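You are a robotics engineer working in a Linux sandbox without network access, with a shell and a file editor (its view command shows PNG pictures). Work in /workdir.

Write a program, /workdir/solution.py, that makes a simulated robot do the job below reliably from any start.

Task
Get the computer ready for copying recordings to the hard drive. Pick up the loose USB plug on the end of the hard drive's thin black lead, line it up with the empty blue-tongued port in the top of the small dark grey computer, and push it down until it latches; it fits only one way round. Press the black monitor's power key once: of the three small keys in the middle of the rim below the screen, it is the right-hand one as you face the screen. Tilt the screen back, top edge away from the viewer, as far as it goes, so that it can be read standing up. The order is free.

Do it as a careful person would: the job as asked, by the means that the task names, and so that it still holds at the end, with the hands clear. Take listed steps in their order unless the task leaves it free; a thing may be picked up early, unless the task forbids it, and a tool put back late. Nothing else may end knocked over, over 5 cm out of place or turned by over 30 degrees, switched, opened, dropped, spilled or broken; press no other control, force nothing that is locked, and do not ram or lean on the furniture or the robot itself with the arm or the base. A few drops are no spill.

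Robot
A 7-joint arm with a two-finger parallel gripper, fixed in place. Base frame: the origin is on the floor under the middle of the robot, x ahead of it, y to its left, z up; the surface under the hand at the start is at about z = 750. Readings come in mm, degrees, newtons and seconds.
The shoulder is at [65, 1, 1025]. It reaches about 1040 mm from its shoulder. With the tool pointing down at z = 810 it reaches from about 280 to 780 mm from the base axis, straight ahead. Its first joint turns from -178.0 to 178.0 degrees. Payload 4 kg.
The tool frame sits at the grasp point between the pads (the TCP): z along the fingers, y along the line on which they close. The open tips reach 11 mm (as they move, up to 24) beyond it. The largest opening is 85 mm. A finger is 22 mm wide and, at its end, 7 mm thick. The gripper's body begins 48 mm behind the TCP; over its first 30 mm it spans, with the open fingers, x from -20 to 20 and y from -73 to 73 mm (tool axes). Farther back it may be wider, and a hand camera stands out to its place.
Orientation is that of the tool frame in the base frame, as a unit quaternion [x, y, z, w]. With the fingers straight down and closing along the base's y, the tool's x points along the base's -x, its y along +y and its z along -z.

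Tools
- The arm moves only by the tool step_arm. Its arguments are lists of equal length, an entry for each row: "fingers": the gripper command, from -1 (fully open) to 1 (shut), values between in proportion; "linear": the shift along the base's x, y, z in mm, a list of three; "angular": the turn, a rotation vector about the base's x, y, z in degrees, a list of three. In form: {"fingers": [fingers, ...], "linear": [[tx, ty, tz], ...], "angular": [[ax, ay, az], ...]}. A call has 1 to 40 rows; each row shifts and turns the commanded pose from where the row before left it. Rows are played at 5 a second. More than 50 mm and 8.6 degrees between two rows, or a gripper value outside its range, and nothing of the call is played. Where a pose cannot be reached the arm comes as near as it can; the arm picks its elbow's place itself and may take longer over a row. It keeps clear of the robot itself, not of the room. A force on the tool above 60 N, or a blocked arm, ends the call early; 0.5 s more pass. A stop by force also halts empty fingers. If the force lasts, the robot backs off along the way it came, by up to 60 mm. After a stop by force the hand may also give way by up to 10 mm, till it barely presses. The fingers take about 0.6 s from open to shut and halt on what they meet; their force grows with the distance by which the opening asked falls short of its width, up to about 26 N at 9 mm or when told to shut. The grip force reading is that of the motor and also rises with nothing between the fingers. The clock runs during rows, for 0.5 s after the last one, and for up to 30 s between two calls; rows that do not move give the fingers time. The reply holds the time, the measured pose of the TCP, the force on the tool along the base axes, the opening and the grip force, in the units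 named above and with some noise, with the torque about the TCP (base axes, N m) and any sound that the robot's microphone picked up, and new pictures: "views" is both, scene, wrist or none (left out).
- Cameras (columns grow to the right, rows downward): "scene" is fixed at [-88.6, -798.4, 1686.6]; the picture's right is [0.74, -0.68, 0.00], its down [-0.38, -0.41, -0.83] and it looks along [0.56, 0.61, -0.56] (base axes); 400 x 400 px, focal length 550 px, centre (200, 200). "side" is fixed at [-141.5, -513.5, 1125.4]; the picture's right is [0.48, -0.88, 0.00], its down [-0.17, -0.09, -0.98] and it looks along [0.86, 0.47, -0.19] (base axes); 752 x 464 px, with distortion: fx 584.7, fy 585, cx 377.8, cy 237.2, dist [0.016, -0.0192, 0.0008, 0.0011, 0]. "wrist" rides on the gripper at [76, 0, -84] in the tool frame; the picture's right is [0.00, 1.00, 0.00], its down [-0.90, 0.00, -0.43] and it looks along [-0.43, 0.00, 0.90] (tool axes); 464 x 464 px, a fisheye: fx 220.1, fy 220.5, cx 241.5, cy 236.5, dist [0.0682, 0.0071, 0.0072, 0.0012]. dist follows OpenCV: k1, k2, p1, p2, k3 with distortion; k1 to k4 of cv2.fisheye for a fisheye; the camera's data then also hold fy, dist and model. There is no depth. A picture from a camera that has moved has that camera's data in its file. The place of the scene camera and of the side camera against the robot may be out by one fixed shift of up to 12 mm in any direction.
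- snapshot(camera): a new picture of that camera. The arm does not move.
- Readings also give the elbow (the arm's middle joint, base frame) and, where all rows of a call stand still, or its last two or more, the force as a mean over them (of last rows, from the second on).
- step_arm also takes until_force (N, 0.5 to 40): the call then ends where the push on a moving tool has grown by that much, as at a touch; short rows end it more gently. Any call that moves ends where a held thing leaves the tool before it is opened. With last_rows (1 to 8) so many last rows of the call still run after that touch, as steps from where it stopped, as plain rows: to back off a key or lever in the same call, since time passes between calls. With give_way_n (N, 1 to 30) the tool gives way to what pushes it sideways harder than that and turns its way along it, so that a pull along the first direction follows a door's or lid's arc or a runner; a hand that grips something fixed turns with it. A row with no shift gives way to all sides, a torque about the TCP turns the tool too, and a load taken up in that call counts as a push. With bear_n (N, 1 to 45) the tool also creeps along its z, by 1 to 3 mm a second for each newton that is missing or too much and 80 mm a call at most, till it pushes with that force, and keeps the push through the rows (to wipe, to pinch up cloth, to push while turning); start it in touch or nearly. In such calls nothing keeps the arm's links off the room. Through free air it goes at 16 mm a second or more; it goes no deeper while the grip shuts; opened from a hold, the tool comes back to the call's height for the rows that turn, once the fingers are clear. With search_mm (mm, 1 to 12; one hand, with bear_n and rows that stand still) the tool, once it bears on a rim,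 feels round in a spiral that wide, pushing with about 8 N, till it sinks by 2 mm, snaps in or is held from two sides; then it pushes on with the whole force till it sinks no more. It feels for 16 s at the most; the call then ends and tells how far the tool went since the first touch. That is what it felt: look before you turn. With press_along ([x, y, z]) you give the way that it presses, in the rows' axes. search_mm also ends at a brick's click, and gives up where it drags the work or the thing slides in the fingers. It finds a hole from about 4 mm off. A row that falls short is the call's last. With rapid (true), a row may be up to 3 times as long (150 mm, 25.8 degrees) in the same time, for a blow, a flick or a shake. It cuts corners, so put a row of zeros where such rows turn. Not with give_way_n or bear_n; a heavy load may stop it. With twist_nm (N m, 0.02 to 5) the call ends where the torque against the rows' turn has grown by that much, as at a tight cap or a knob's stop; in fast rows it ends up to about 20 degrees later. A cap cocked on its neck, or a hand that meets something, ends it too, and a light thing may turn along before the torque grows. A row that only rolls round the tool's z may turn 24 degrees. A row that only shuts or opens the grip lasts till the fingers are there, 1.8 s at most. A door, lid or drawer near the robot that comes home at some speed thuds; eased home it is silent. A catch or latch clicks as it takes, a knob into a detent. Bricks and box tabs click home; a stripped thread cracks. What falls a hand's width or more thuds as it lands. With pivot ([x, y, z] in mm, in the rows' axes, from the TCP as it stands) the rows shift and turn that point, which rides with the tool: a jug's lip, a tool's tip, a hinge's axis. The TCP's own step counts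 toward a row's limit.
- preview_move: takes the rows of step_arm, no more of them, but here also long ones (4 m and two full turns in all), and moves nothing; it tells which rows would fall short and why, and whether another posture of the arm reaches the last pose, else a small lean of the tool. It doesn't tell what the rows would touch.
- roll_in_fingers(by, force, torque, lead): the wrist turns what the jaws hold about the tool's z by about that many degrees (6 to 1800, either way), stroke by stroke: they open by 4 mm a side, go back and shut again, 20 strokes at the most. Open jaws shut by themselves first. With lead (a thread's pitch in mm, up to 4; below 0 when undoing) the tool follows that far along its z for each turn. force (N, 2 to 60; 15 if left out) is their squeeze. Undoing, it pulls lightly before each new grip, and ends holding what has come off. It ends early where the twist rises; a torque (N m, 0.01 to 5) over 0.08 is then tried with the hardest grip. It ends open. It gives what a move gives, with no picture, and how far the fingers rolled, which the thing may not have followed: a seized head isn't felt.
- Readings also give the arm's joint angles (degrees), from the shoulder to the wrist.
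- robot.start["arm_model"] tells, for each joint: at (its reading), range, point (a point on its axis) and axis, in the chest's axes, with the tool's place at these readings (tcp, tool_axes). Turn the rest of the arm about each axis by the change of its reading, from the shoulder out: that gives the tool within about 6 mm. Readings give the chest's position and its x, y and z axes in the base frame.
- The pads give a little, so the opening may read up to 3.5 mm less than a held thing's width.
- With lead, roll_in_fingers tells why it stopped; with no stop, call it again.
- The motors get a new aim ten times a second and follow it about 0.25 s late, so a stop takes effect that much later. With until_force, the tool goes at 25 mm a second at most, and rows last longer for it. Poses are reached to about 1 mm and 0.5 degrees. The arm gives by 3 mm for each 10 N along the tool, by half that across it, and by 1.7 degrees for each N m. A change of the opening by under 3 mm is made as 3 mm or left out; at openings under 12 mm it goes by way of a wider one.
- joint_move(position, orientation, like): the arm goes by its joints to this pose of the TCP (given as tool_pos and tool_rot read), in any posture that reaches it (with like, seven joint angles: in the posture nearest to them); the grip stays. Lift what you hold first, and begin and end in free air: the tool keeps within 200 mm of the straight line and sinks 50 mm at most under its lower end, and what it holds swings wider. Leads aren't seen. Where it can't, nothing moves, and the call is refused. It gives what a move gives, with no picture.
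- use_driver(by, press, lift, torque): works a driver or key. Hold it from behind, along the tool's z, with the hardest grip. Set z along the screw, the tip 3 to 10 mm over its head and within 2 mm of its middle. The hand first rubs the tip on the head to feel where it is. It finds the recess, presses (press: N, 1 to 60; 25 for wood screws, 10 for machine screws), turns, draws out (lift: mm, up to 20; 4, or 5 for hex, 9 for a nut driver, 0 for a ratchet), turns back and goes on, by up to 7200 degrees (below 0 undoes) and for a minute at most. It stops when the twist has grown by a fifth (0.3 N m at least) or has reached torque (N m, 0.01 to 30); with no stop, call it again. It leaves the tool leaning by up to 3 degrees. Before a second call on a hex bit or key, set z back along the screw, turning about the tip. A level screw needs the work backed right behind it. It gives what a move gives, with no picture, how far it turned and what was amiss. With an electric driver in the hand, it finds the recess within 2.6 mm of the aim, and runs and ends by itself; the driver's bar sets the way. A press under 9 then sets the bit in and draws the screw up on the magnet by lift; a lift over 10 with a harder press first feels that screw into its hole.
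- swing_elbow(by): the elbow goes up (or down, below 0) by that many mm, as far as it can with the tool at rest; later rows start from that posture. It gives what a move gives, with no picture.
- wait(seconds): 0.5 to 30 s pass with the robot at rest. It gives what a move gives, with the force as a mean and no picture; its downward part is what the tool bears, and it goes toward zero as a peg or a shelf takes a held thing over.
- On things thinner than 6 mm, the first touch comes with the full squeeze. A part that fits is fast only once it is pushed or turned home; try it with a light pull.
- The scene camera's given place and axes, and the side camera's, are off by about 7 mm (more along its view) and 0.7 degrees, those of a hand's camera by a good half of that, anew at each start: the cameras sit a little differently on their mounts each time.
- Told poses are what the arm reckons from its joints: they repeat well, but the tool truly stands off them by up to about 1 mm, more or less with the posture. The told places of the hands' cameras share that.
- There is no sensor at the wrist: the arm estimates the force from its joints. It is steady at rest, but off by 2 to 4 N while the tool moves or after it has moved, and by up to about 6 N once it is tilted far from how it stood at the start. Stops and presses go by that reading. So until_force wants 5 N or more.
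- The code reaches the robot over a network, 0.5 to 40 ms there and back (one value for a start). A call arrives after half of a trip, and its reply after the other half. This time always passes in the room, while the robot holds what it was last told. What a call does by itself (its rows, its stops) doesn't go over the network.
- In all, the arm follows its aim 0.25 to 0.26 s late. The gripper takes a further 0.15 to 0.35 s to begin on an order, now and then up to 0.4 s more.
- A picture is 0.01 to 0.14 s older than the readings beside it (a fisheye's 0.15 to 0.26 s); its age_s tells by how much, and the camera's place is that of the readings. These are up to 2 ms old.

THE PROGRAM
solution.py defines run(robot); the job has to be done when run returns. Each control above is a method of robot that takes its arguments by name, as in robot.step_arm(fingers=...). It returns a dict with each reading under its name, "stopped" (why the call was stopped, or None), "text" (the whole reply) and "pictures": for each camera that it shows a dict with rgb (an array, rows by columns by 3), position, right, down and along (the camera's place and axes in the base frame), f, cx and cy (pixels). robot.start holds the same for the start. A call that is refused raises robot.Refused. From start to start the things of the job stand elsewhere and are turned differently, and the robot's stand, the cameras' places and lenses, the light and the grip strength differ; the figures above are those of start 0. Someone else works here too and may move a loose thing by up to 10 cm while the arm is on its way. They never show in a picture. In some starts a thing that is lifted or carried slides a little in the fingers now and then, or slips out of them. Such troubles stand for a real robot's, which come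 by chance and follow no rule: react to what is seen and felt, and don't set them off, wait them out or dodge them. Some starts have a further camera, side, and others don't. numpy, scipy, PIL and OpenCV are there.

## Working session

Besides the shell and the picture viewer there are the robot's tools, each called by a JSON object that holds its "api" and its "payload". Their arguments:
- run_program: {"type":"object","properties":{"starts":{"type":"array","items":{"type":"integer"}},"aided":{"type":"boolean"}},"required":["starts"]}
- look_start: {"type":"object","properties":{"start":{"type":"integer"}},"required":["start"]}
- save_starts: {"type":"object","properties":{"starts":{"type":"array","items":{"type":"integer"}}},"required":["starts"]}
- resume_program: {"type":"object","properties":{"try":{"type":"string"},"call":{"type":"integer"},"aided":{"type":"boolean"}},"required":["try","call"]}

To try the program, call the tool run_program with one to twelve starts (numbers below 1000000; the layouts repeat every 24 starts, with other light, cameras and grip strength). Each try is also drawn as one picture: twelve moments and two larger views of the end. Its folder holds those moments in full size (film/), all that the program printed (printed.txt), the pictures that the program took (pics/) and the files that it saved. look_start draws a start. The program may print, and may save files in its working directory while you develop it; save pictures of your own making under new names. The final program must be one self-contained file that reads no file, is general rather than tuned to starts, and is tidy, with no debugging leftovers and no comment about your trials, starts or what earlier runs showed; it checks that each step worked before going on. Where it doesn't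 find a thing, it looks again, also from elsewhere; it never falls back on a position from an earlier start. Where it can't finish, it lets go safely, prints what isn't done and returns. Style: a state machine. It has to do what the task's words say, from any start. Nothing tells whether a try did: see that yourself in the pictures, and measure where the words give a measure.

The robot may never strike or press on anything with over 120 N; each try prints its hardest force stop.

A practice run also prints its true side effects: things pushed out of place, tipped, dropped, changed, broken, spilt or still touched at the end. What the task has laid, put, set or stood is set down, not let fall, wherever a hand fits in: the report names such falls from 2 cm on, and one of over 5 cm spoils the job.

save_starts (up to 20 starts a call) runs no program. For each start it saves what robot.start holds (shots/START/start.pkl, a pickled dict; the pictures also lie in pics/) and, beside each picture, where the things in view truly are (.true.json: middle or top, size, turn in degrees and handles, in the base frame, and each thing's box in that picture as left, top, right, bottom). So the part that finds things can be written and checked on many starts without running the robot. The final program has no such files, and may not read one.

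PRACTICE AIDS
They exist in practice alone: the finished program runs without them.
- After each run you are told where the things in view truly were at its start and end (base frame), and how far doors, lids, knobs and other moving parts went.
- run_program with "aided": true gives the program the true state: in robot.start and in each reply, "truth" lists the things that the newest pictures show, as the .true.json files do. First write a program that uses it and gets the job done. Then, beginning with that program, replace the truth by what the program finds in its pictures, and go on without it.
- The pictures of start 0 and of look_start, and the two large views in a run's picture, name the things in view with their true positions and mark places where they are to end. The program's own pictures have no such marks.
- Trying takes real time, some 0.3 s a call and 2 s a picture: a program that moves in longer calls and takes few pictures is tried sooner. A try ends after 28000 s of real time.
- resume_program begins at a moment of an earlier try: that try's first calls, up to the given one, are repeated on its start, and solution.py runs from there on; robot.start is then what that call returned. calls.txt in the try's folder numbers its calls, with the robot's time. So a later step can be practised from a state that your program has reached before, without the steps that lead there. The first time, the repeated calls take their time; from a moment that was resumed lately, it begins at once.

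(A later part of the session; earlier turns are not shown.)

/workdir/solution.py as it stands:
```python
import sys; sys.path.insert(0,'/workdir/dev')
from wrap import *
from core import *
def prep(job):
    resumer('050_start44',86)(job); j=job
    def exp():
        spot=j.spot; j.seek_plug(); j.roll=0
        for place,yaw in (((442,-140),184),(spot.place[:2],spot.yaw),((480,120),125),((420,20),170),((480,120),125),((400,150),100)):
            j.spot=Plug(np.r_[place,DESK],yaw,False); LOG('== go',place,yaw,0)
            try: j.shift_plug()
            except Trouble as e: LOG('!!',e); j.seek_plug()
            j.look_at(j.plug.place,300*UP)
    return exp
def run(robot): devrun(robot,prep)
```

View /workdir/view/a.png

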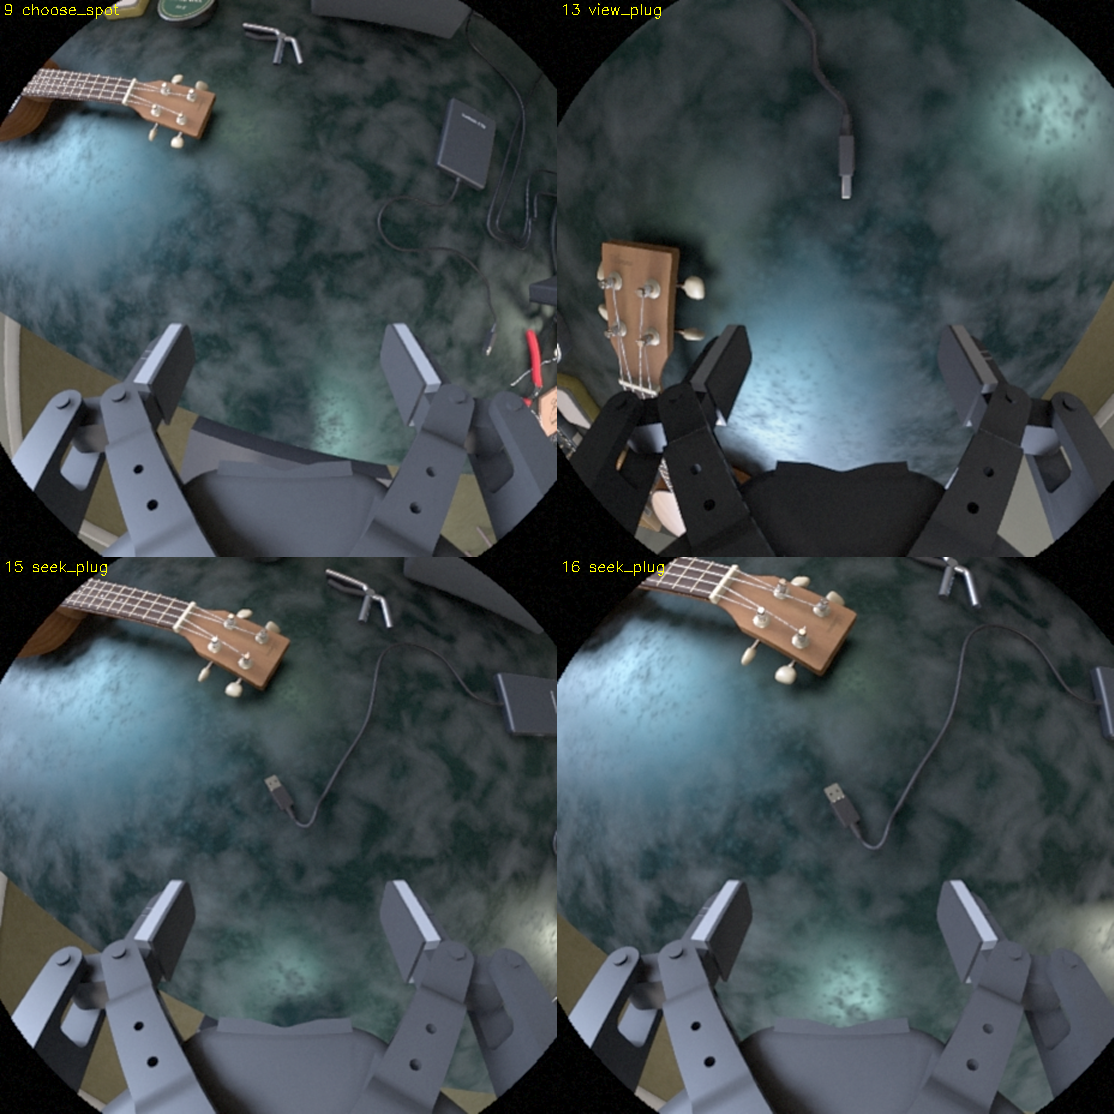

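```bash
cd /workdir && ls && ls src dev && cat dev/build.py && wc -l src/*.py
```

```text
dev
pics
runs
shots
solution.py
src
start0
view
dev:
__pycache__
build.py
cal.py
cal2.py
cal3.pkl
cal3.py
chk.sh
core.py
crop.py
exp008.py
exp013.py
exp021.py
exp022.py
exp033.py
fake.py
geo.py
grip.py
grip2.py
grip3.py
har.py
ins.sh
keyexp.py
kin.py
ks.py
kt.sh
labelviews.pkl
lg.sh
lib.py
mont.py
ov.py
p1.py
p2.py
pl.sh
pm.py
sol_dev.py
st.sh
summ.py
t1.py
t10.py
t11.py
t12.py
t13.py
t14.py
t15.py
t2.py
t20.py
t21.py
t22.py
t23.py
t24.py
t25.py
t26.py
t3.py
t4.py
t5.py
t6.py
t7.py
t8.py
t9.py
vm.py
wc.py
wrap.py

src:
00_doc.py
10_base.py
20_arm.py
25_plan.py
30_tops.py
40_plug.py
60_job.py
import glob,re,ast
s=''.join(open(f).read() for f in sorted(glob.glob('/workdir/src/*.py')))
s=re.sub(r'def note\(\*_\):\n    pass\n\n\n','',s)
s=re.sub(r'(?m)^ *note\(.*\)\n','',s)
ast.parse(s); assert 'note(' not in s
open('/workdir/solution.py','w').write(s); print(len(s.splitlines()),'lines; longest',max(map(len,s.splitlines())))
    6 src/00_doc.py
  122 src/10_base.py
  146 src/20_arm.py
  111 src/25_plan.py
  114 src/30_tops.py
   89 src/40_plug.py
  604 src/60_job.py
 1192 total
```

```bash
cd /workdir && cat src/00_doc.py src/10_base.py src/20_arm.py
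```

```text
"""Plugs the hard drive into the computer, presses the monitor's power key and tilts the screen back.

Everything is found with the hand camera. The plug is first laid on a bare spot and gripped anew, so that it
points down when the hand reaches out to the port; the last millimetres to the port are felt, not seen.
Lengths are in mm, angles in degrees and forces in N.
"""
import collections
import contextlib
import itertools

import cv2
import numpy as np
from scipy import ndimage
from scipy.optimize import least_squares
from scipy.spatial.transform import Rotation

UP = np.array([0.0, 0.0, 1.0])
DESK = 750.0


# ---------------------------------------------------------------- geometry

def unit(v):
    v = np.asarray(v, float)
    return v / np.linalg.norm(v)


def level(v):
    """The horizontal part of a vector."""
    return np.asarray(v, float) * [1, 1, 0]


def heading(deg):
    return np.array([np.cos(np.radians(deg)), np.sin(np.radians(deg)), 0.0])


def azimuth(v):
    return np.degrees(np.arctan2(v[1], v[0]))


def wrap(deg):
    return (deg + 180) % 360 - 180


def turn(axis, deg):
    return Rotation.from_rotvec(unit(axis) * np.radians(deg)).as_matrix()


def frame(z, x):
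    """Tool axes (as columns) with the fingers along z and the camera on the side x."""
    z = unit(z)
    x = unit(np.asarray(x, float) - z * np.dot(x, z))
    return np.column_stack([x, np.cross(z, x), z])


def leaning(az, lean):
    """Tool axes that point down, raised by `lean` degrees toward `az`, with the camera on top."""
    return turn(heading(az - 90), lean) @ frame(-UP, heading(az))


def corners(*spans):
    return np.array(list(itertools.product(*spans)), float)


# ---------------------------------------------------------------- cameras

# Corner points (tool frame) of what the hand camera sees of an open finger, and of the palm.
FINGER_OUTLINES = [corners((-12, 12), (41, 53), (13, -28)),
                   np.vstack([corners((20,), (36, 76), (-26,)), corners((20,), (4, 90), (-80,))])]
PALM_OUTLINE = corners((22,), (-45, 45), (-66, -95))


class View:
    """A picture of the hand's fisheye, with the tool's pose and the camera's mount on the tool."""

    def __init__(self, picture, tcp, tool, mount):
        self.picture, self.rgb = picture, picture["rgb"]
        self.focal = np.array([picture["f"], picture["fy"]])
        self.centre = np.array([picture["cx"], picture["cy"]]) - 0.5
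        self.dist = picture["dist"]
        self.tcp, self.tool = tcp, tool
        self.position, self.axes = tcp + tool @ mount[0], tool @ mount[1]

    def clear(self):
        """1 where the picture shows the room, 0 on the lens's rim and on the open hand."""
        mask = np.zeros(self.rgb.shape[:2], np.float32)
        cv2.circle(mask, np.rint(self.centre).astype(int).tolist(), int(1.15 * self.focal[0]), 1, -1)
        for outline in [PALM_OUTLINE] + [o * [1, side, 1] for o in FINGER_OUTLINES for side in (-1, 1)]:
            hull = cv2.convexHull(np.rint(self.project(self.tcp + outline @ self.tool.T)).astype(np.int32))
            cv2.fillConvexPoly(mask, hull, 0)
        return cv2.erode(mask, np.ones((7, 7)), borderValue=0)

    def project(self, points):
        q = (np.asarray(points, float) - self.position) @ self.axes
        r = np.hypot(q[..., 0], q[..., 1]) + 1e-9
        a = np.arctan2(r, q[..., 2])
        k, s = self.dist, a * a
        bent = a * (1 + s * (k[0] + s * (k[1] + s * (k[2] + s * k[3]))))
        return self.centre + self.focal * q[..., :2] * (bent / r)[..., None]

    def ray(self, uv):
        """The direction in which a pixel looks."""
        m = (np.asarray(uv, float) - self.centre) / self.focal
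        bent, k = np.hypot(*m) + 1e-9, self.dist
        a = bent
        for _ in range(8):
            s = a * a
            a = bent / (1 + s * (k[0] + s * (k[1] + s * (k[2] + s * k[3]))))
        return self.axes @ np.r_[m / bent * np.sin(a), np.cos(a)]

    def sample(self, image, points):
        """The values of an image of this view at an array (rows, columns, 3) of points."""
        uv = self.project(points).astype(np.float32)
        return cv2.remap(image, uv[..., 0], uv[..., 1], cv2.INTER_LINEAR)

    def pixel_size(self, point):
        return np.linalg.norm(point - self.position) / self.focal[0]


def plane_grid(centre, half, step, ex=(1, 0, 0), ey=(0, 1, 0)):
    """Points of a square patch; columns run along ex and rows along ey."""
    n = int(round(half / step))
    s = np.arange(-n, n + 1) * step
    return centre + s[None, :, None] * np.asarray(ex) + s[:, None, None] * np.asarray(ey)


def blur(image, sigma):
    return cv2.GaussianBlur(image, (0, 0), sigma)


# ---------------------------------------------------------------- the arm and its camera

class Trouble(Exception):
    """A step did not work out as it should."""


class Unreachable(Trouble):
    """There is no free way to a pose; the arm has not moved."""


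# The hand camera's nominal mount, and four holes in the open fingers' links (tool frame).
MOUNT = np.array([76.0, 0.0, -84.0])
MOUNT_AXES = turn([0, 1, 0], -25.5) @ np.array([[0, -1, 0], [1, 0, 0], [0, 0, 1.0]])
LINK_HOLES = np.array([[18, -29.95, -54], [18, -24.2, -60.65], [18, 29.95, -54], [18, 24.2, -60.65]])


def mounting(error):
    """The camera's place and axes in the tool frame, given its shift (mm) and turn (degrees)."""
    return MOUNT + error[:3], MOUNT_AXES @ Rotation.from_rotvec(np.radians(error[3:])).as_matrix()


def mount_error(picture):
    """How far the camera sits off its nominal mount, from where it sees the holes."""
    def holes(error, shifts=0):
        return View(picture, np.zeros(3), np.eye(3), mounting(error)).project(LINK_HOLES - shifts)

    grey = np.log(picture["rgb"].astype(np.float32).mean(2) + 8)
    dark = blur(grey, 4.5) - blur(grey, 1.8)
    across = np.arange(-14, 14.1, 0.7)
    uv = holes(np.zeros(6), (corners(across, across, np.arange(-24, 24.1, 1.5)) @ MOUNT_AXES.T)[:, None])
    depth = ndimage.map_coordinates(dark, [uv[..., 1], uv[..., 0]], order=1)
    seen = []
    for u, v in np.rint(uv[(np.minimum(depth, 0.15).sum(1) + depth.min(1)).argmax()]).astype(int):
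        row, col = np.unravel_index(dark[v - 4:v + 5, u - 4:u + 5].argmax(), (9, 9))
        u, v = u + col - 4, v + row - 4
        seen.append([u + summit(dark[v, u - 1:u + 2]), v + summit(dark[v - 1:v + 2, u])])
    return least_squares(lambda e: np.r_[(holes(e) - seen).ravel() / 0.4, e[3:] / 0.25], np.zeros(6)).x


def summit(three):
    """Where the parabola through three neighbouring values peaks, counted from the middle one."""
    a, b, c = three
    return float(np.clip(0.5 * (a - c) / min(a - 2 * b + c, -1e-9), -1, 1))


class Arm:
    """Moves to absolute poses and keeps the latest readings."""

    def __init__(self, robot):
        self.robot, self.reply, self.fingers = robot, robot.start, -1.0
        self.mount, self.heard = mounting(np.zeros(6)), ""
        self.planner = Planner(robot.start)
        self.aim = self.position, self.axes

    @property
    def position(self):
        return np.array(self.reply["tool_pos"], float)

    @property
    def axes(self):
        return Rotation.from_quat(self.reply["tool_rot"]).as_matrix()

    @property
    def joints(self):
        return np.array(self.reply["joint angles"], float)

    @property
    def force(self):
        return np.array(self.reply["contact_force"], float)

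    @property
    def opening(self):
        return self.reply["opening"]

    def rows(self, linear, angular, **options):
        self.reply = self.robot.step_arm(
            fingers=[self.fingers] * len(linear), linear=np.asarray(linear).tolist(),
            angular=np.asarray(angular).tolist(), **options)
        self.heard += "".join(line for line in self.reply["text"].splitlines() if line.startswith("heard"))
        position, axes = self.aim
        for spin in Rotation.from_rotvec(np.radians(angular)).as_matrix():
            axes = spin @ axes
        self.aim = position + np.sum(linear, 0), axes
        if self.reply["stopped"] or "bear_n" in options or np.linalg.norm(self.aim[0] - self.position) > 8:
            self.aim = self.position, self.axes
        return self.reply["stopped"]

    def hold(self, count, **options):
        return self.rows(np.zeros((count, 3)), np.zeros((count, 3)), **options)

    def move(self, position=None, axes=None, step=35.0, **options):
        """A straight move; returns why it was stopped, or None."""
        self.aim = (self.aim[0] + self.position) / 2, self.axes
        shift = np.zeros(3) if position is None else position - self.aim[0]
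        spin = np.zeros(3) if axes is None else np.degrees(
            Rotation.from_matrix(axes @ self.aim[1].T).as_rotvec())
        count = int(max(np.linalg.norm(shift) / step, np.linalg.norm(spin) / 6)) + 1
        for done in range(0, count, 40):
            n = min(40, count - done)
            if self.rows([shift / count] * n, [spin / count] * n, **options):
                break
        return self.reply["stopped"]

    def go(self, position, axes=None, step=35.0):
        """A move through free air that has to arrive."""
        for _ in range(3):
            if self.move(position, axes, step):
                raise Trouble(self.reply["stopped"])
            if np.linalg.norm(position - self.position) < 1.5:
                return
            self.aim = self.position, self.axes
        if np.linalg.norm(position - self.position) > 5:
            raise Trouble("a pose is out of reach")

    def follow(self, route, position, axes):
        """Goes by the joints along a list of postures, the last of which reaches the given pose."""
        stops = []
        for a, b in zip(route, route[1:]):
            stops += list(np.linspace(a, b, int(np.abs(b - a).max() / 60) + 2)[1:])
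        for joints in stops:
            place, turned = (position, axes) if joints is stops[-1] else self.planner.forward(joints)[:2]
            self.reply = self.robot.joint_move(
                position=place.tolist(), like=joints.tolist(),
                orientation=Rotation.from_matrix(turned).as_quat().tolist())
            self.aim = self.position, self.axes
            if self.reply["stopped"] or np.linalg.norm(self.force) > 25:
                raise Trouble("the arm has met something on its way")

    def travel(self, position, axes, room=10):
        """Goes to a pose on a way that keeps clear of the known obstacles."""
        for goal in self.planner.postures(position, axes, self.joints, room):
            route = self.planner.route(self.joints, goal)
            if route:
                with contextlib.suppress(self.robot.Refused):
                    return self.follow(route, position, axes)
        raise Unreachable("no free way to a pose")

    def grip(self, opening, count=5):
        self.fingers = 1 - 2 * opening / 85
        return self.hold(count)

    def look(self):
        self.hold(3, views="wrist")
        return View(self.reply["pictures"]["wrist"], self.position, self.axes, self.mount)
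```

```bash
cd /workdir && cat src/25_plan.py src/30_tops.py src/40_plug.py
```

```text
# ---------------------------------------------------------------- postures and clearance

# Balls (tool frame, radius) that cover the wrist, the gripper and the camera.
HAND_BALLS = np.array([[0, 0, -250, 50], [0, 0, -190, 48], [0, 0, -135, 46], [0, 0, -90, 42],
                       [60, 28, -160, 30], [60, -28, -160, 30], [80, 0, -90, 24], [-46, 0, -128, 26],
                       [0, 54, -48, 26], [0, -54, -48, 26], [0, 46, -4, 18], [0, -46, -4, 18],
                       [0, 0, 10, 16]], float)


class Box:
    """An upright obstacle."""

    def __init__(self, centre, yaw, size):
        self.centre, self.half = np.asarray(centre, float), np.asarray(size) / 2
        self.axes = turn(UP, yaw)

    def distance(self, points):
        beyond = np.abs((points - self.centre) @ self.axes) - self.half
        return np.linalg.norm(np.maximum(beyond, 0), axis=-1)


class Planner:
    """Finds postures of the arm, and ways between them, that keep clear of the known obstacles."""

    def __init__(self, start):
        model, chest = start["arm_model"], np.array(start["chest position"])
        self.zero, self.limits = np.array(model["at"]), np.array(model["range"])
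        self.pivots = np.array(model["point"]) + chest
        self.hinges = np.array([unit(a) for a in model["axis"]])
        self.tcp, self.tool = np.array(model["tcp"]) + chest, np.array(model["tool_axes"]).T
        self.obstacles = {}

    def forward(self, joints):
        """The TCP, the tool's axes, and a point on and the direction of each joint's axis."""
        turns = Rotation.from_rotvec(self.hinges * np.radians(joints - self.zero)[:, None]).as_matrix()
        spin, shift, pivots, hinges = np.eye(3), np.zeros(3), [], []
        for pivot, hinge, local in zip(self.pivots, self.hinges, turns):
            pivots.append(spin @ pivot + shift)
            hinges.append(spin @ hinge)
            shift, spin = shift + spin @ (pivot - local @ pivot), spin @ local
        return spin @ self.tcp + shift, spin @ self.tool, np.array(pivots), np.array(hinges)

    def solve(self, position, axes, seed):
        """The posture near `seed`, with the same third joint, that reaches a pose; or None."""
        joints, free = np.array(seed, float), [0, 1, 3, 4, 5, 6]
        for _ in range(40):
            tcp, tool, pivots, hinges = self.forward(joints)
            error = np.r_[(position - tcp) / 300, cv2.Rodrigues(axes @ tool.T)[0].ravel()]
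            if np.linalg.norm(error) < 2e-3:
                joints = (joints + 180) % 360 - 180
                return joints if self.slack(joints) > 0 else None
            jacobian = np.vstack([np.cross(hinges, tcp - pivots).T / 300, hinges.T])[:, free]
            change = jacobian.T @ np.linalg.solve(jacobian @ jacobian.T + 1e-3 * np.eye(6), error)
            joints[free] += np.degrees(change) * min(1, 0.5 / np.abs(change).max())
        return None

    def slack(self, joints):
        """Degrees left to the nearest joint limit; a straight elbow, or one swung far back, counts as one."""
        return min((joints - self.limits[:, 0]).min(), (self.limits[:, 1] - joints).min(),
                   joints[3] - 12, joints[1] + 30)

    def clearance(self, joints):
        tcp, tool, pivots, _ = self.forward(joints)
        links = np.vstack([np.linspace(pivots[1], pivots[3], 7)[3:], np.linspace(pivots[3], pivots[5], 6)])
        centres = np.vstack([links, tcp + HAND_BALLS[:, :3] @ tool.T])
        radii = np.r_[np.full(len(links), 55.0), HAND_BALLS[:, 3]]
        gaps = [(box.distance(centres) - radii).min() for box in self.obstacles.values()]
        return min(gaps + [(centres[:, 2] - radii - DESK - 15).min()])

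    def postures(self, position, axes, near, room=10):
        """Postures for a pose, the roomiest and nearest to `near` first."""
        found = []
        swing = azimuth(position - 310 * axes[:, 2] - self.pivots[1])
        for third, bend in itertools.product((0, -20, 20, -45, 45), (60, -40)):
            joints = self.solve(position, axes, [swing + third / 2, 35, third, 100, 0, bend, 0])
            if joints is None or any(np.abs(joints - other).max() < 3 for _, other in found):
                continue
            if self.clearance(joints) > room:
                cost = (abs(third) + 0.1 * np.abs(joints - near).sum() + 2 * max(20 - abs(joints[5]), 0)
                        + max(abs(joints[4]) - 80, 0)
                        + 4 * max(25 - self.slack(joints), 0) + 2 * max(40 - self.clearance(joints), 0))
                found.append((cost, joints))
        return [joints for _, joints in sorted(found, key=lambda f: f[0])]

    def is_free(self, a, b):
        count = int(np.abs(b - a).max() / 4) + 2
        steps = np.arange(count)
        needed = np.minimum(self.clearance(a) - 3 + 2 * steps, self.clearance(b) - 3 + 2 * steps[::-1])
        return all(self.clearance(joints) >= min(gap, 45) for joints, gap in zip(np.linspace(a, b, count), needed))

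    def detours(self, joints):
        """Ways out of a posture: none, straight back, up, and up to high above the table."""
        tcp, tool = self.forward(joints)[:2]
        back = self.solve(tcp - 90 * tool[:, 2] + 30 * UP, tool, joints)
        raised = self.solve(tcp + 150 * UP - 60 * unit(level(tcp)), tool, joints)
        high = np.array([joints[0], -8, 0, 78, 0, 85, 0])
        ways = [[], [back], [raised], [high], [back, high], [raised, high]]
        return [way for way in ways if all(via is not None for via in way)
                and all(self.is_free(a, b) for a, b in zip([joints] + way, way))]

    def route(self, a, b):
        """The shortest free list of postures from a to b that was found; or None."""
        if self.is_free(a, b):
            return [a, b]
        pairs = [([a] + out, into[::-1] + [b]) for out in self.detours(a) for into in self.detours(b)]
        for first, second in sorted(pairs, key=lambda p: np.abs(np.diff(p[0] + p[1], axis=0)).sum()):
            if self.is_free(first[-1], second[0]):
                return first + second
        return None


# ---------------------------------------------------------------- finding the monitor and the computer

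MONITOR_TOP, MONITOR_SIZE = DESK + 365, (21.0, 446.0)
COMPUTER_TOP, COMPUTER_SIZE = DESK + 130, (161.0, 210.0)


def tones(view):
    """Log brightness, and how much redder than green, of each pixel."""
    rgb = np.log(view.rgb.astype(np.float32) + 12)
    return np.dstack([rgb.mean(2), blur(rgb[..., 0] - rgb[..., 1], 0.7)])


def edge_field(views, grid):
    """Edges that the views agree on in a level patch, as (cos, sin) of twice their normal's angle."""
    total, seen = 0, 0.7
    for view in views:
        patch = blur(view.sample(blur(tones(view), 0.8), grid), 0.7) * [1, 2]
        clear = view.sample(view.clear(), grid)
        down, across = np.gradient(patch, axis=(0, 1))
        doubled = ((across + 1j * down) ** 2).sum(2)
        total, seen = total + clear * doubled / (np.abs(doubled) + 0.03 ** 2), seen + clear
    return np.dstack([(total / seen).real, (total / seen).imag]).astype(np.float32)


def spun(image, yaw):
    """A square patch resampled so that its columns run along `yaw`."""
    middle = (len(image) - 1) / 2
    return cv2.warpAffine(image, cv2.getRotationMatrix2D((middle, middle), float(yaw), 1), image.shape[:2])


def shifted(image, right, down):
    """At each pixel, the value that lies so far from it."""
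    return cv2.warpAffine(image, np.float32([[1, 0, -right], [0, 1, -down]]), image.shape[::-1])


def find_top(views, centre, reach, size, yaws, step=3.0):
    """The clearest level rectangle of a size within `reach` of `centre`: its score, middle and yaw."""
    half = reach + np.hypot(*size) / 2
    field = edge_field(views, plane_grid(centre, half, step))
    (depth, width), best = np.array(size) / step, (-np.inf, centre, 0.0)
    for yaw in yaws:
        facing = spun(field, yaw) @ heading(2 * yaw)[:2].astype(np.float32)
        thirds = cv2.blur(facing, (1, int(width / 6) * 2 + 1))
        ends = cv2.blur(-facing, (int(depth / 2) * 2 - 1, 1))
        sides = [shifted(thirds, s * depth / 2, k * width / 3) for s in (-1, 1) for k in (-1, 0, 1)]
        sides += [shifted(ends, 0, s * width / 2) for s in (-1, 1)]
        score = np.mean(np.log(np.maximum(sides, 0) + 0.15), 0)
        grid = plane_grid(centre, half, step, heading(yaw), heading(yaw + 90))
        score[np.linalg.norm(grid - centre, axis=2) > reach] = -np.inf
        if score.max() > best[0]:
            best = score.max(), grid.reshape(-1, 3)[score.argmax()], yaw
    return np.exp(best[0]) - 0.15, best[1], best[2]


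def draw_marks(marks, step):
    """A patch of bright and dark bars, each given by its middle, size and tone; and its own middle."""
    marks = np.array(marks, float)
    low, high = (marks[:, :2] - marks[:, 2:4] / 2).min(0) - 4, (marks[:, :2] + marks[:, 2:4] / 2).max(0) + 4
    middle = (low + high) / 2
    xs, ys = (m + step * np.arange(-n, n + 1) for m, n in zip(middle, ((high - low) / 2 / step).astype(int)))
    patch = sum(tone * np.outer(np.clip((height / 2 - np.abs(ys - y)) / step + 0.5, 0, 1),
                                np.clip((width / 2 - np.abs(xs - x)) / step + 0.5, 0, 1))
                for x, y, width, height, tone in marks)
    return patch.astype(np.float32), middle


def find_marks(view, marks, origin, ex, ey, reach, step):
    """Where a pattern of marks lies in a plane: the match (up to 1) and the pattern's origin."""
    pattern, middle = draw_marks(marks, step)
    rows, columns = np.array(pattern.shape) // 2 + int(reach / step)
    grid = (origin + (middle[0] + step * np.arange(-columns, columns + 1))[None, :, None] * ex
            + (middle[1] + step * np.arange(-rows, rows + 1))[:, None, None] * ey)
    red = view.sample(np.log(view.rgb[..., 0].astype(np.float32) + 12), grid)
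    softness, broad = max(0.6 * view.pixel_size(origin) / step, 0.6), 8 / step
    patch = np.tanh((blur(red, 0.6) - blur(red, broad)) / 0.5)
    match = cv2.matchTemplate(patch, blur(pattern, softness) - blur(pattern, broad), cv2.TM_CCOEFF_NORMED)
    row, col = np.add(np.unravel_index(match[1:-1, 1:-1].argmax(), np.subtract(match.shape, 2)), 1)
    across = col + summit(match[row, col - 1:col + 2]) - int(reach / step)
    down = row + summit(match[row - 1:row + 2, col]) - int(reach / step)
    return match[row, col], origin + step * (across * ex + down * ey)


# Marks on the computer's top, from the port: x along the port, y toward the vents.
PORT_MARKS = [(0, 0, 12.6, 5.1, -1), (0.3, -10.1, 13.6, 5.2, 0.7)]
TOP_MARKS = PORT_MARKS + [(66.3, -0.5, 13, 13, 0.5)] + [(25.3, 51.5 + 8.9 * k, 118, 3, -0.6) for k in range(12)]
PORT_FROM_MIDDLE = np.array([-25.3, -70.0, 0.0])


def find_port(view, port, yaws, reach, marks=TOP_MARKS, step=1.0):
    """The best match of the marks near `port`: its score, the port's middle and the computer's yaw."""
    return max((find_marks(view, marks, port, heading(yaw), heading(yaw + 90), reach, step) + (yaw,)
                for yaw in yaws), key=lambda found: found[0])


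KEY_HEIGHT, LAMP_HEIGHT = DESK + 70, DESK + 75


def find_lamp(view, near, yaw, reach):
    """The standby lamp over the power key: a white spot in a red halo. None where none is lit."""
    grid = plane_grid(level(near) + LAMP_HEIGHT * UP, reach, 0.5, heading(yaw - 90), UP)
    red, green, _ = cv2.split(view.sample(view.rgb.astype(np.float32), grid))
    bright = blur(red, 3)
    spot = bright - np.max([shifted(bright, *step) for step in ((14, 0), (-14, 0), (0, 12))], 0)
    halo = shifted(blur(red - green, 5) - blur(red - green, 25), 0, 8)
    score = np.minimum(spot / 4, 2 * halo)[15:-15, 15:-15]
    row, col = np.add(np.unravel_index(score.argmax(), score.shape), 15)
    if score.max() < 12:
        return None
    around = np.s_[row - 8:row + 9, col - 8:col + 9]
    weight = np.maximum(bright[around] - 0.8 * bright[around].max(), 0)
    sight = np.average(grid[around], (0, 1), np.dstack([weight] * 3)) - view.position
    return view.position + sight * (LAMP_HEIGHT - view.position[2]) / sight[2]


# ---------------------------------------------------------------- finding the plug

PLUG_MIDDLE = 22.0          # from the tip to the middle of the body
PLUG_WIDTH, PLUG_THICKNESS = 15.0, 8.0

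# A plug on a level surface: the place under its body, its heading, and whether it lies on a broad face.
Plug = collections.namedtuple("Plug", "place yaw flat")


def plug_match(view, image, grid, step, flat):
    """For each place of a patch: how clearly a plug that points along the rows shows there."""
    (body, shell), margin = (7.5, 6.0) if flat else (4.0, 2.4), int(40 / step)
    grain = view.pixel_size(grid[len(grid) // 2, len(grid) // 2])
    patch = blur(view.sample(image, grid), max(0.5 * grain / step, 0.6))
    across, along = (g * max(grain, 1.0) / step for g in np.gradient(patch[..., :2], axis=(0, 1)))
    size = len(grid) - 2 * margin

    def mean(values, length, width, ahead, aside):
        box = cv2.blur(values, (int(length / step) // 2 * 2 + 1, int(width / step) // 2 * 2 + 1))
        shift = np.float32([[1, 0, -margin - (ahead + PLUG_MIDDLE) / step], [0, 1, -margin - aside / step]])
        return cv2.warpAffine(box, shift, (size, size))

    def grey_edge(inward):
        return np.hypot(inward[..., 0], 3 * np.maximum(inward[..., 1], 0))

    def bright_edge(inward):
        return np.maximum(inward[..., 0], -0.3 * inward[..., 0])

    edges = [bright_edge(-mean(along, 0, 2 * shell - 1, 0, 0)),
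             bright_edge(mean(along, 0, 2 * shell - 1, -12, 0)),
             grey_edge(mean(along, 0, 2 * body - 1, -33, 0))]
    for side in (-1, 1):
        edges += [grey_edge(-side * mean(across, 18, 0, -22.5, side * body)),
                  bright_edge(-side * mean(across, 9, 0, -6, side * shell)),
                  grey_edge(-side * mean(across, 9, 0, -39, side * 2.5))]
    rough = np.hypot(across[..., 0], along[..., 0])
    around = [mean(rough, 8, 20, 9, 0)] + [mean(rough, 36, 5, -18, s * (body + 11)) for s in (-1, 1)]
    metal, casing = mean(patch, 9, 3, -6, 0), [mean(patch, 8, 4, ahead, 0) for ahead in (-18, -28)]
    shine = metal[..., 0] - np.maximum(casing[0][..., 0], casing[1][..., 0])
    in_sight = np.minimum(metal[..., 2], casing[1][..., 2])
    return (np.mean(np.log(np.array(edges) + 0.01), 0) - np.log(np.mean(around, 0) + 0.02)
            + 0.5 * np.log(np.clip(shine / 0.3, 0.05, 1)) + 3 * (in_sight - 1))


def best_plug(view, centre, reach, step, yaws, flat, ruled_out=()):
    image, margin, best = np.dstack([tones(view), view.clear()]), int(40 / step), (-np.inf, Plug(centre, 0.0, flat))
    top = (PLUG_THICKNESS if flat else PLUG_WIDTH) * UP
    for yaw in yaws:
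        grid = plane_grid(centre + top, reach + margin * step, step, heading(yaw), heading(yaw + 90))
        score = plug_match(view, image, grid, step, flat).ravel()
        places = grid[margin:-margin, margin:-margin].reshape(-1, 3) - top
        for other in ruled_out:
            score[np.linalg.norm(places - other, axis=1) < 20] = -np.inf
        if score.max() > best[0]:
            best = score.max(), Plug(places[score.argmax()], yaw, flat)
    return best


def find_plug(view, centre, reach, ruled_out=()):
    """The best match on the level of `centre`: its score, and how the plug lies."""
    step, yaws = 1.5 if reach > 80 else 1.0, np.arange(0, 360, 10)
    rough = [best_plug(view, centre, reach, step, yaws, flat, ruled_out)[1] for flat in (False, True)]
    return max((best_plug(view, place, 3, 0.5, yaw + np.arange(-10, 11, 2), flat) for place, yaw, flat in rough),
               key=lambda found: found[0])


def label_shows(view, plug):
    """How much more orange the plug's left side (a flat one's top) is than its casing and the desk at its ends."""
    orange = -np.diff(np.log(blur(view.rgb.astype(np.float32), 0.6) + 12), axis=2)
    ahead, left = heading(plug.yaw), heading(plug.yaw + 90)

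    def tone(point):
        return view.sample(orange, point + np.linspace(-6, 6, 7)[None, :, None] * ahead).mean((0, 1))

    def contrast(place):
        face = place + (PLUG_THICKNESS * UP if plug.flat else 4 * left + PLUG_WIDTH / 2 * UP)
        casing = face - 16 * ahead if plug.flat else place + PLUG_WIDTH * UP - 2 * left
        return min(*(tone(face) - tone(casing)), *(np.mean(tone(face) - tone(face + s * ahead)) for s in (26, -24)))

    return max(contrast(plug.place + aside * left) for aside in range(-4, 5))


def clutter(view, places, radius):
    """For each place, the share of the desk round it that shows sharp edges or is out of sight."""
    sharp = np.hypot(*np.gradient(blur(tones(view)[..., 0], 1.2))) > 0.1
    busy = np.maximum(sharp, 0.3 * (1 - view.clear())).astype(np.float32)
    return np.array([view.sample(busy, plane_grid(place, radius, 2)).mean() for place in places])
```

```bash
cd /workdir && sed -n 1,330p src/60_job.py
```

```text
# ---------------------------------------------------------------- the job

FINGERTIP = 24.5            # how far the shut fingers reach beyond the TCP
HIGH = DESK + 490           # a height of the TCP that clears everything on the desk
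PRESS_DOWN = {"press_along": [0, 0, -1]}
EDGE_LEAN = 68              # the hand's lean at the port when it holds the plug by its faces
PORT_BIAS = 2.5             # the slanted look puts the port this much too far away
PRELOAD = 3.0               # how far below the computer's top the tip is aimed while it feels for the port
SWEEP_LINES = [(10, 0), (14, 1.1), (14, -1.1), (16, 0), (14, 2.2), (14, -2.2)]   # half length, offset to the side
KEY_RISE, KEY_STROKE = 2.3, 3.9     # how far the key stands out of the rim, and how far the finger aims beyond it
TILT_TRAVEL = 51.5          # how far the screen's top edge moves from upright to its stop


class Job:
    """A state machine: each state is a method that does one step, checks it and returns the next state."""

    def __init__(self, robot):
        self.robot, self.arm = robot, Arm(robot)
        self.parts = {"the plug is not latched in its port": [self.find_port, 8],
                      "the power key is not pressed": [self.find_key, 3],
                      "the screen is not tilted back": [self.push_screen, 3]}
        self.part, self.surveys, self.layings = None, 0, 0
        self.screen = self.facing = self.face = self.key = self.key_view = self.corner = self.lamp_was_lit = None
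        self.computer = self.port = self.port_yaw = self.port_axes = self.inward = self.by_width = None
        self.plug = self.hint = self.desk_view = self.spot = self.roll = self.tip = self.top = self.free_force = None
        self.trail, self.lines = [], []

    def run(self):
        state = self.next_part
        while state:
            try:
                state = state()
            except (Trouble, self.robot.Refused) as trouble:
                print(f"{state.__name__}: {trouble}")
                state = self.recover
        for undone in self.parts:
            print("Not done:", undone)

    def next_part(self):
        self.part = next((part for part, (_, tries) in self.parts.items() if tries > 0), None)
        if self.part is None:
            return self.withdraw
        return self.survey if self.screen is None else self.parts[self.part][0]

    def finish_part(self):
        del self.parts[self.part]
        return self.next_part

    def recover(self):
        """Lays down what the hand still holds, gets clear, and counts a failed try."""
        arm = self.arm
        with contextlib.suppress(Trouble, self.robot.Refused):
            if self.trail and self.holds_plug():
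                if arm.position[2] > COMPUTER_TOP and np.linalg.norm(level(arm.position - self.computer)) < 200:
                    arm.go(arm.position + 30 * UP, step=6)
                    arm.travel(*self.overview())
                for position, axes in self.trail[:0:-1]:
                    arm.go(position, axes, 20)
                self.lay_down(*self.trail[0])
        with contextlib.suppress(Trouble, self.robot.Refused):
            if self.trail:
                self.trail, self.hint = [], arm.position
            arm.grip(np.clip(arm.opening, 32, 85))
            self.back_off()
        self.parts[self.part][1] -= 1
        return self.next_part

    def withdraw(self):
        with contextlib.suppress(Trouble, self.robot.Refused):
            az = azimuth(self.arm.position)
            self.arm.travel(400 * heading(az) + HIGH * UP, leaning(az, 10))

    def back_off(self):
        arm = self.arm
        if arm.position[2] < HIGH - 60:
            arm.go(arm.position - 55 * arm.axes[:, 2], step=12)
            arm.go(arm.position + 40 * UP)
        arm.grip(85)

    # ------------------------------------------------------------ looking round

    def look_at(self, point, *offsets):
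        """A picture of a point, taken from the first of these offsets that the camera can safely get to."""
        for back, twist, lean, offset in itertools.product((0, 50, 100, 170), (0, 80, -80), (20, -5, 40), offsets):
            az, sight = azimuth(point) + twist, back * unit(level(point)) - offset
            axes = leaning(az, np.clip(lean + np.degrees(np.arctan2(sight @ heading(az), -sight[2])), -20, 70))
            with contextlib.suppress(Unreachable):
                self.arm.travel(point - sight - axes @ MOUNT, axes, room=35)
                return self.arm.look()
        raise Unreachable("there is no room to look")

    def look_over_desk(self, azimuths, radius=540):
        views = []
        for az in azimuths:
            self.arm.travel(radius * heading(az) + HIGH * UP, leaning(az, 50))
            views.append(self.arm.look())
        return views

    def survey(self):
        """Looks over the desk from high up, calibrates the camera and finds the monitor and the computer."""
        arm, scene = self.arm, self.robot.start["pictures"]["scene"]
        if arm.position[2] > MONITOR_TOP:
            arm.move(level(arm.position) + HIGH * UP)
        sight = np.array(scene["along"])
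        ahead = azimuth(scene["position"] + sight * (DESK + 100 - scene["position"][2]) / sight[2])
        spread = min(45 + 15 * self.surveys, 90)
        self.surveys += 1
        views = self.look_over_desk(ahead + np.arange(spread, -spread - 1, -30))
        arm.mount = mounting(np.median([mount_error(view.picture) for view in views], 0))
        views = [View(view.picture, view.tcp, view.tool, arm.mount) for view in views]
        middle, reach = 600 * heading(ahead), 400 + 5 * spread
        score, place, yaw = find_top(views, middle + COMPUTER_TOP * UP, reach, COMPUTER_SIZE, np.arange(0, 180, 3))
        if score > 0.38:
            self.note_computer(place, yaw)
        self.find_monitor(views, middle, reach, np.arange(0, 180, 1.5))
        return self.next_part

    def note_computer(self, place, yaw):
        self.computer, self.port_yaw = place, yaw
        self.arm.planner.obstacles["computer"] = Box(place - 65 * UP, yaw, COMPUTER_SIZE + (130,))

    def find_monitor(self, views, near, reach, yaws):
        _, place, yaw = find_top(views, level(near) + MONITOR_TOP * UP, reach, MONITOR_SIZE, yaws)
        score, place, yaw = find_top(views, place, 12, MONITOR_SIZE, yaw + np.arange(-2, 2.1, 0.25), 1.5)
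        if score < 0.33:
            self.screen = None
            raise Trouble("the monitor is not in sight")
        self.facing = yaw if heading(yaw) @ place > 0 else yaw + 180
        self.screen = level(place) - (MONITOR_SIZE[0] / 2 + 1) * heading(self.facing)
        self.arm.planner.obstacles["monitor"] = Box(
            self.screen + 75 * heading(self.facing) + (DESK + 183) * UP, self.facing, (150, MONITOR_SIZE[1], 366))

    def revisit_monitor(self):
        az = azimuth(self.screen)
        views = self.look_over_desk((az + 16, az - 14))
        self.find_monitor(views, self.screen, 130, self.facing + np.arange(-30, 30, 1.5))

    # ------------------------------------------------------------ the port

    def overview(self):
        """A pose that has the computer's top in sight."""
        out = unit(level(self.computer))
        return self.computer + 150 * UP - 140 * out, leaning(azimuth(out), 48)

    def fit_port(self, view, yaws, reach):
        guesses = [find_port(view, self.computer + turn(UP, yaw) @ PORT_FROM_MIDDLE, yaw + np.arange(-4, 4.1, 1), reach)
                   for yaw in yaws]
        return max(guesses, key=lambda found: found[0])

    def find_port(self):
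        """Finds the port, and the side from which the hand can bring the plug the right way round."""
        arm = self.arm
        if self.port is not None:
            return self.seek_plug
        if self.computer is None:
            self.screen = None
            raise Trouble("the computer is not in sight")
        arm.travel(*self.overview())
        score, port, yaw = self.fit_port(arm.look(), (self.port_yaw, self.port_yaw + 180), 50)
        if score < 0.65:
            self.computer = None
            raise Trouble("the computer's top is not where it was seen")
        self.note_computer(port - turn(UP, yaw) @ PORT_FROM_MIDDLE, yaw)
        self.by_width = heading(yaw + 90) @ port > heading(yaw + 180) @ port
        self.inward = heading(yaw + (90 if self.by_width else 180))
        self.port_axes = leaning(azimuth(self.inward), 90 if self.by_width else EDGE_LEAN)
        close = port + 55 * UP - 22 * self.inward
        arm.travel(close + 30 * UP - 50 * self.inward, self.port_axes)
        arm.go(close)
        score, port, _ = find_port(arm.look(), port, [yaw], 8, PORT_MARKS, 0.25)
        arm.go(close + 30 * UP - 50 * self.inward)
        if score < 0.8:
            raise Trouble("the port does not show from close by")
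        self.port = port - PORT_BIAS * self.inward
        return self.seek_plug

    # ------------------------------------------------------------ the plug on the desk

    def seek_plug(self):
        """Looks down on one stretch of the desk after the other, the likeliest first."""
        left, right = sorted((azimuth(self.screen), azimuth(self.computer)), reverse=True)
        places = [radius * heading(az) + DESK * UP for radius in (480, 700)
                  for az in np.arange(right - 25, left + 40, 10000 / radius)] + [self.computer]
        hint = 480 * heading((left + right) / 2) if self.hint is None else self.hint
        places.sort(key=lambda place: np.linalg.norm(level(place - hint)))
        ruled_out = []
        for place in [level(hint) + DESK * UP] + places:
            if self.arm.planner.obstacles["monitor"].distance(place) < 30:
                continue
            with contextlib.suppress(Unreachable):
                view = self.look_at(place, 270 * UP + 170 * unit(level(place)) - 0.35 * level(place))
                for _ in range(3):
                    score, plug = find_plug(view, place, 100 if place is self.computer else 190, ruled_out)
                    if score < 1.15:
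                        break
                    if self.confirm_plug(plug):
                        return self.choose_spot
                    ruled_out.append(plug.place)
        raise Trouble("the plug is not in sight")

    def confirm_plug(self, guess):
        """Whether a likeness of the plug is clear from closer by, has the label, or is new on the bare desk."""
        with contextlib.suppress(Unreachable):
            score, self.plug = find_plug(self.look_at(guess.place, 220 * UP, 280 * UP), guess.place, 25)
            if not 1.2 < score < 1.7:
                return score > 1.2
            view = self.look_for_label(self.plug)
            score = max(score, find_plug(view, self.plug.place, 10)[0])
            is_new = self.desk_view is not None and clutter(self.desk_view, [self.plug.place], 25)[0] < 0.15
            return label_shows(view, self.plug) > 0.1 or is_new and score > 1.45
        return False

    def look_for_label(self, plug):
        """A picture of a plug's left side, or of its top if it lies flat."""
        side = heading(plug.yaw + 90) * (0 if plug.flat else 0.5)
        return self.look_at(plug.place, 230 * (UP + side), 310 * (UP + side))

    def sees_label(self, plug):
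        return label_shows(self.look_for_label(plug), plug) > 0.06

    def sight_plug(self, reach=45):
        """Finds the plug again from close by; tells whether it lies as it was thought to."""
        before = self.plug
        score, self.plug = find_plug(self.arm.look(), before.place, reach)
        self.hint = before.place
        if score < 1.15:
            raise Trouble("the plug is not where it was seen")
        return np.linalg.norm(self.plug.place - before.place) < 12 and abs(wrap(self.plug.yaw - before.yaw)) < 15

    def choose_spot(self):
        """Picks a bare piece of desk, well away from the monitor, where the hand has room to take the plug."""
        if self.spot is None:
            side = np.sign(wrap(azimuth(self.computer) - azimuth(self.screen)))
            places = np.array([radius * heading(azimuth(self.screen) + side * az) + DESK * UP
                               for radius in (440, 480, 520) for az in range(30, 64, 3)])
            gaps = self.arm.planner.obstacles["monitor"].distance(places)
            self.desk_view = self.look_at(places[np.abs(gaps - 300).argmin()], 330 * UP)
            place = places[(clutter(self.desk_view, places, 80) + np.abs(gaps - 300) / 2000).argmin()]
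            self.spot = Plug(place, azimuth(place) + side * 110, False)
        return self.check_lie

    def check_lie(self):
        """Decides whether the plug can be gripped for the port as it lies, and else how to lay it anew."""
        place, yaw, flat = self.plug
        self.roll = 0
        if np.linalg.norm(place - self.spot.place) < 70 and abs(wrap(yaw - self.spot.yaw)) < 65:
            if flat:
                right_way_up = not self.sees_label(self.plug)
            else:       # a plug that leans to its left hides the label from both sides
                right_way_up = self.sees_label(self.plug) or not self.sees_label(Plug(place, yaw + 180, flat))
            if right_way_up and (self.by_width or not flat):
                return self.view_plug
            self.roll = 40 * (1 if right_way_up or not flat and self.layings % 2 else -1)
        self.layings += 1
        if self.layings % 4 == 0:
            raise Trouble("the plug does not stay the right way up")
        return self.shift_plug

    def holds_plug(self):
        return self.arm.fingers > 0.9 and 5 < self.arm.opening < 19

    def grasp(self, plug, way, lean, roll):
        """The pose in which the fingertips are beside a plug's body, just over the surface."""
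        ahead = way * heading(plug.yaw)
        axes = turn(heading(plug.yaw), roll) @ leaning(azimuth(ahead), lean)
        lowest = 1.2 + 11 * abs(axes[2, 0]) + 14 * abs(axes[2, 1])
        return plug.place + lean / 5 * ahead + lowest * UP - FINGERTIP * axes[:, 2], axes

    def shifting_grasp(self):
        """A grasp from above that the arm can get to, and from which the wrist can turn to the spot."""
        swing = wrap(self.spot.yaw - self.plug.yaw) - wrap(azimuth(self.spot.place) - azimuth(self.plug.place))
        for roll, lean, way in itertools.product((0, 20, -20), (28, 0, 50), (-1, 1)):
            position, axes = self.grasp(self.plug, way, lean, roll)
            wrist = wrap(azimuth(way * heading(self.plug.yaw)) - azimuth(self.plug.place))
            if (max(abs(wrist), abs(wrist + swing)) < 165
                    and self.arm.planner.postures(position - 50 * axes[:, 2], axes, self.arm.joints)):
                return way, lean, roll
        raise Trouble("the plug lies out of reach")

    def shift_plug(self):
        """Takes the plug from where it lies and lays it on the bare spot."""
        arm = self.arm
        for _ in range(3):
            way, lean, roll = self.shifting_grasp()
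            position, axes = self.grasp(self.plug, way, lean, roll)
            arm.travel(position - 50 * axes[:, 2], axes)
            if self.sight_plug():
                break
        position, axes = self.grasp(self.plug, way, lean, roll)
        arm.grip(32)
        arm.go(position - 22 * axes[:, 2], axes, 10)
        arm.move(position, axes, 4, until_force=8)
        arm.grip(0)
        self.trail = [(arm.position, axes)]
        if not self.holds_plug():
            raise Trouble("the fingers missed the plug")
        self.carry(arm.position + 60 * UP, axes, 10)
        position, laid = self.grasp(self.spot, way, lean, self.roll)
        midway = level(arm.position + position) / 2 + arm.position[2] * UP
        self.carry(midway, turn(UP, wrap(self.spot.yaw - self.plug.yaw) / 2) @ axes, 25)
        self.carry(position + 60 * UP, laid, 25)
        self.lay_down(position, laid)
        self.plug = self.spot
        self.sight_plug(70)
        return self.check_lie

    def carry(self, position, axes, step):
        self.arm.go(position, axes, step)
        self.trail.append((position, axes))
        if not self.holds_plug():
            raise Trouble("the plug has slipped out")

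    def lay_down(self, position, axes):
        arm = self.arm
        arm.go(position + 20 * UP, axes, 15)
        arm.move(position + 0.5 * UP, axes, 3, until_force=10)
        arm.grip(arm.opening + 16)
        self.trail, self.hint = [], position
        self.back_off()

    def view_plug(self):
        """Measures the plug's place from straight above."""
        ahead, flat = heading(self.plug.yaw), self.plug.flat
        self.arm.travel(self.plug.place + 85 * UP + MOUNT[0] * ahead, frame(-UP, -ahead))
        if not self.sight_plug() or self.plug.flat != flat:
            raise Trouble("the plug has moved")
        return self.grip_faces if not self.by_width else self.grip_width if flat else self.roll_plug
```

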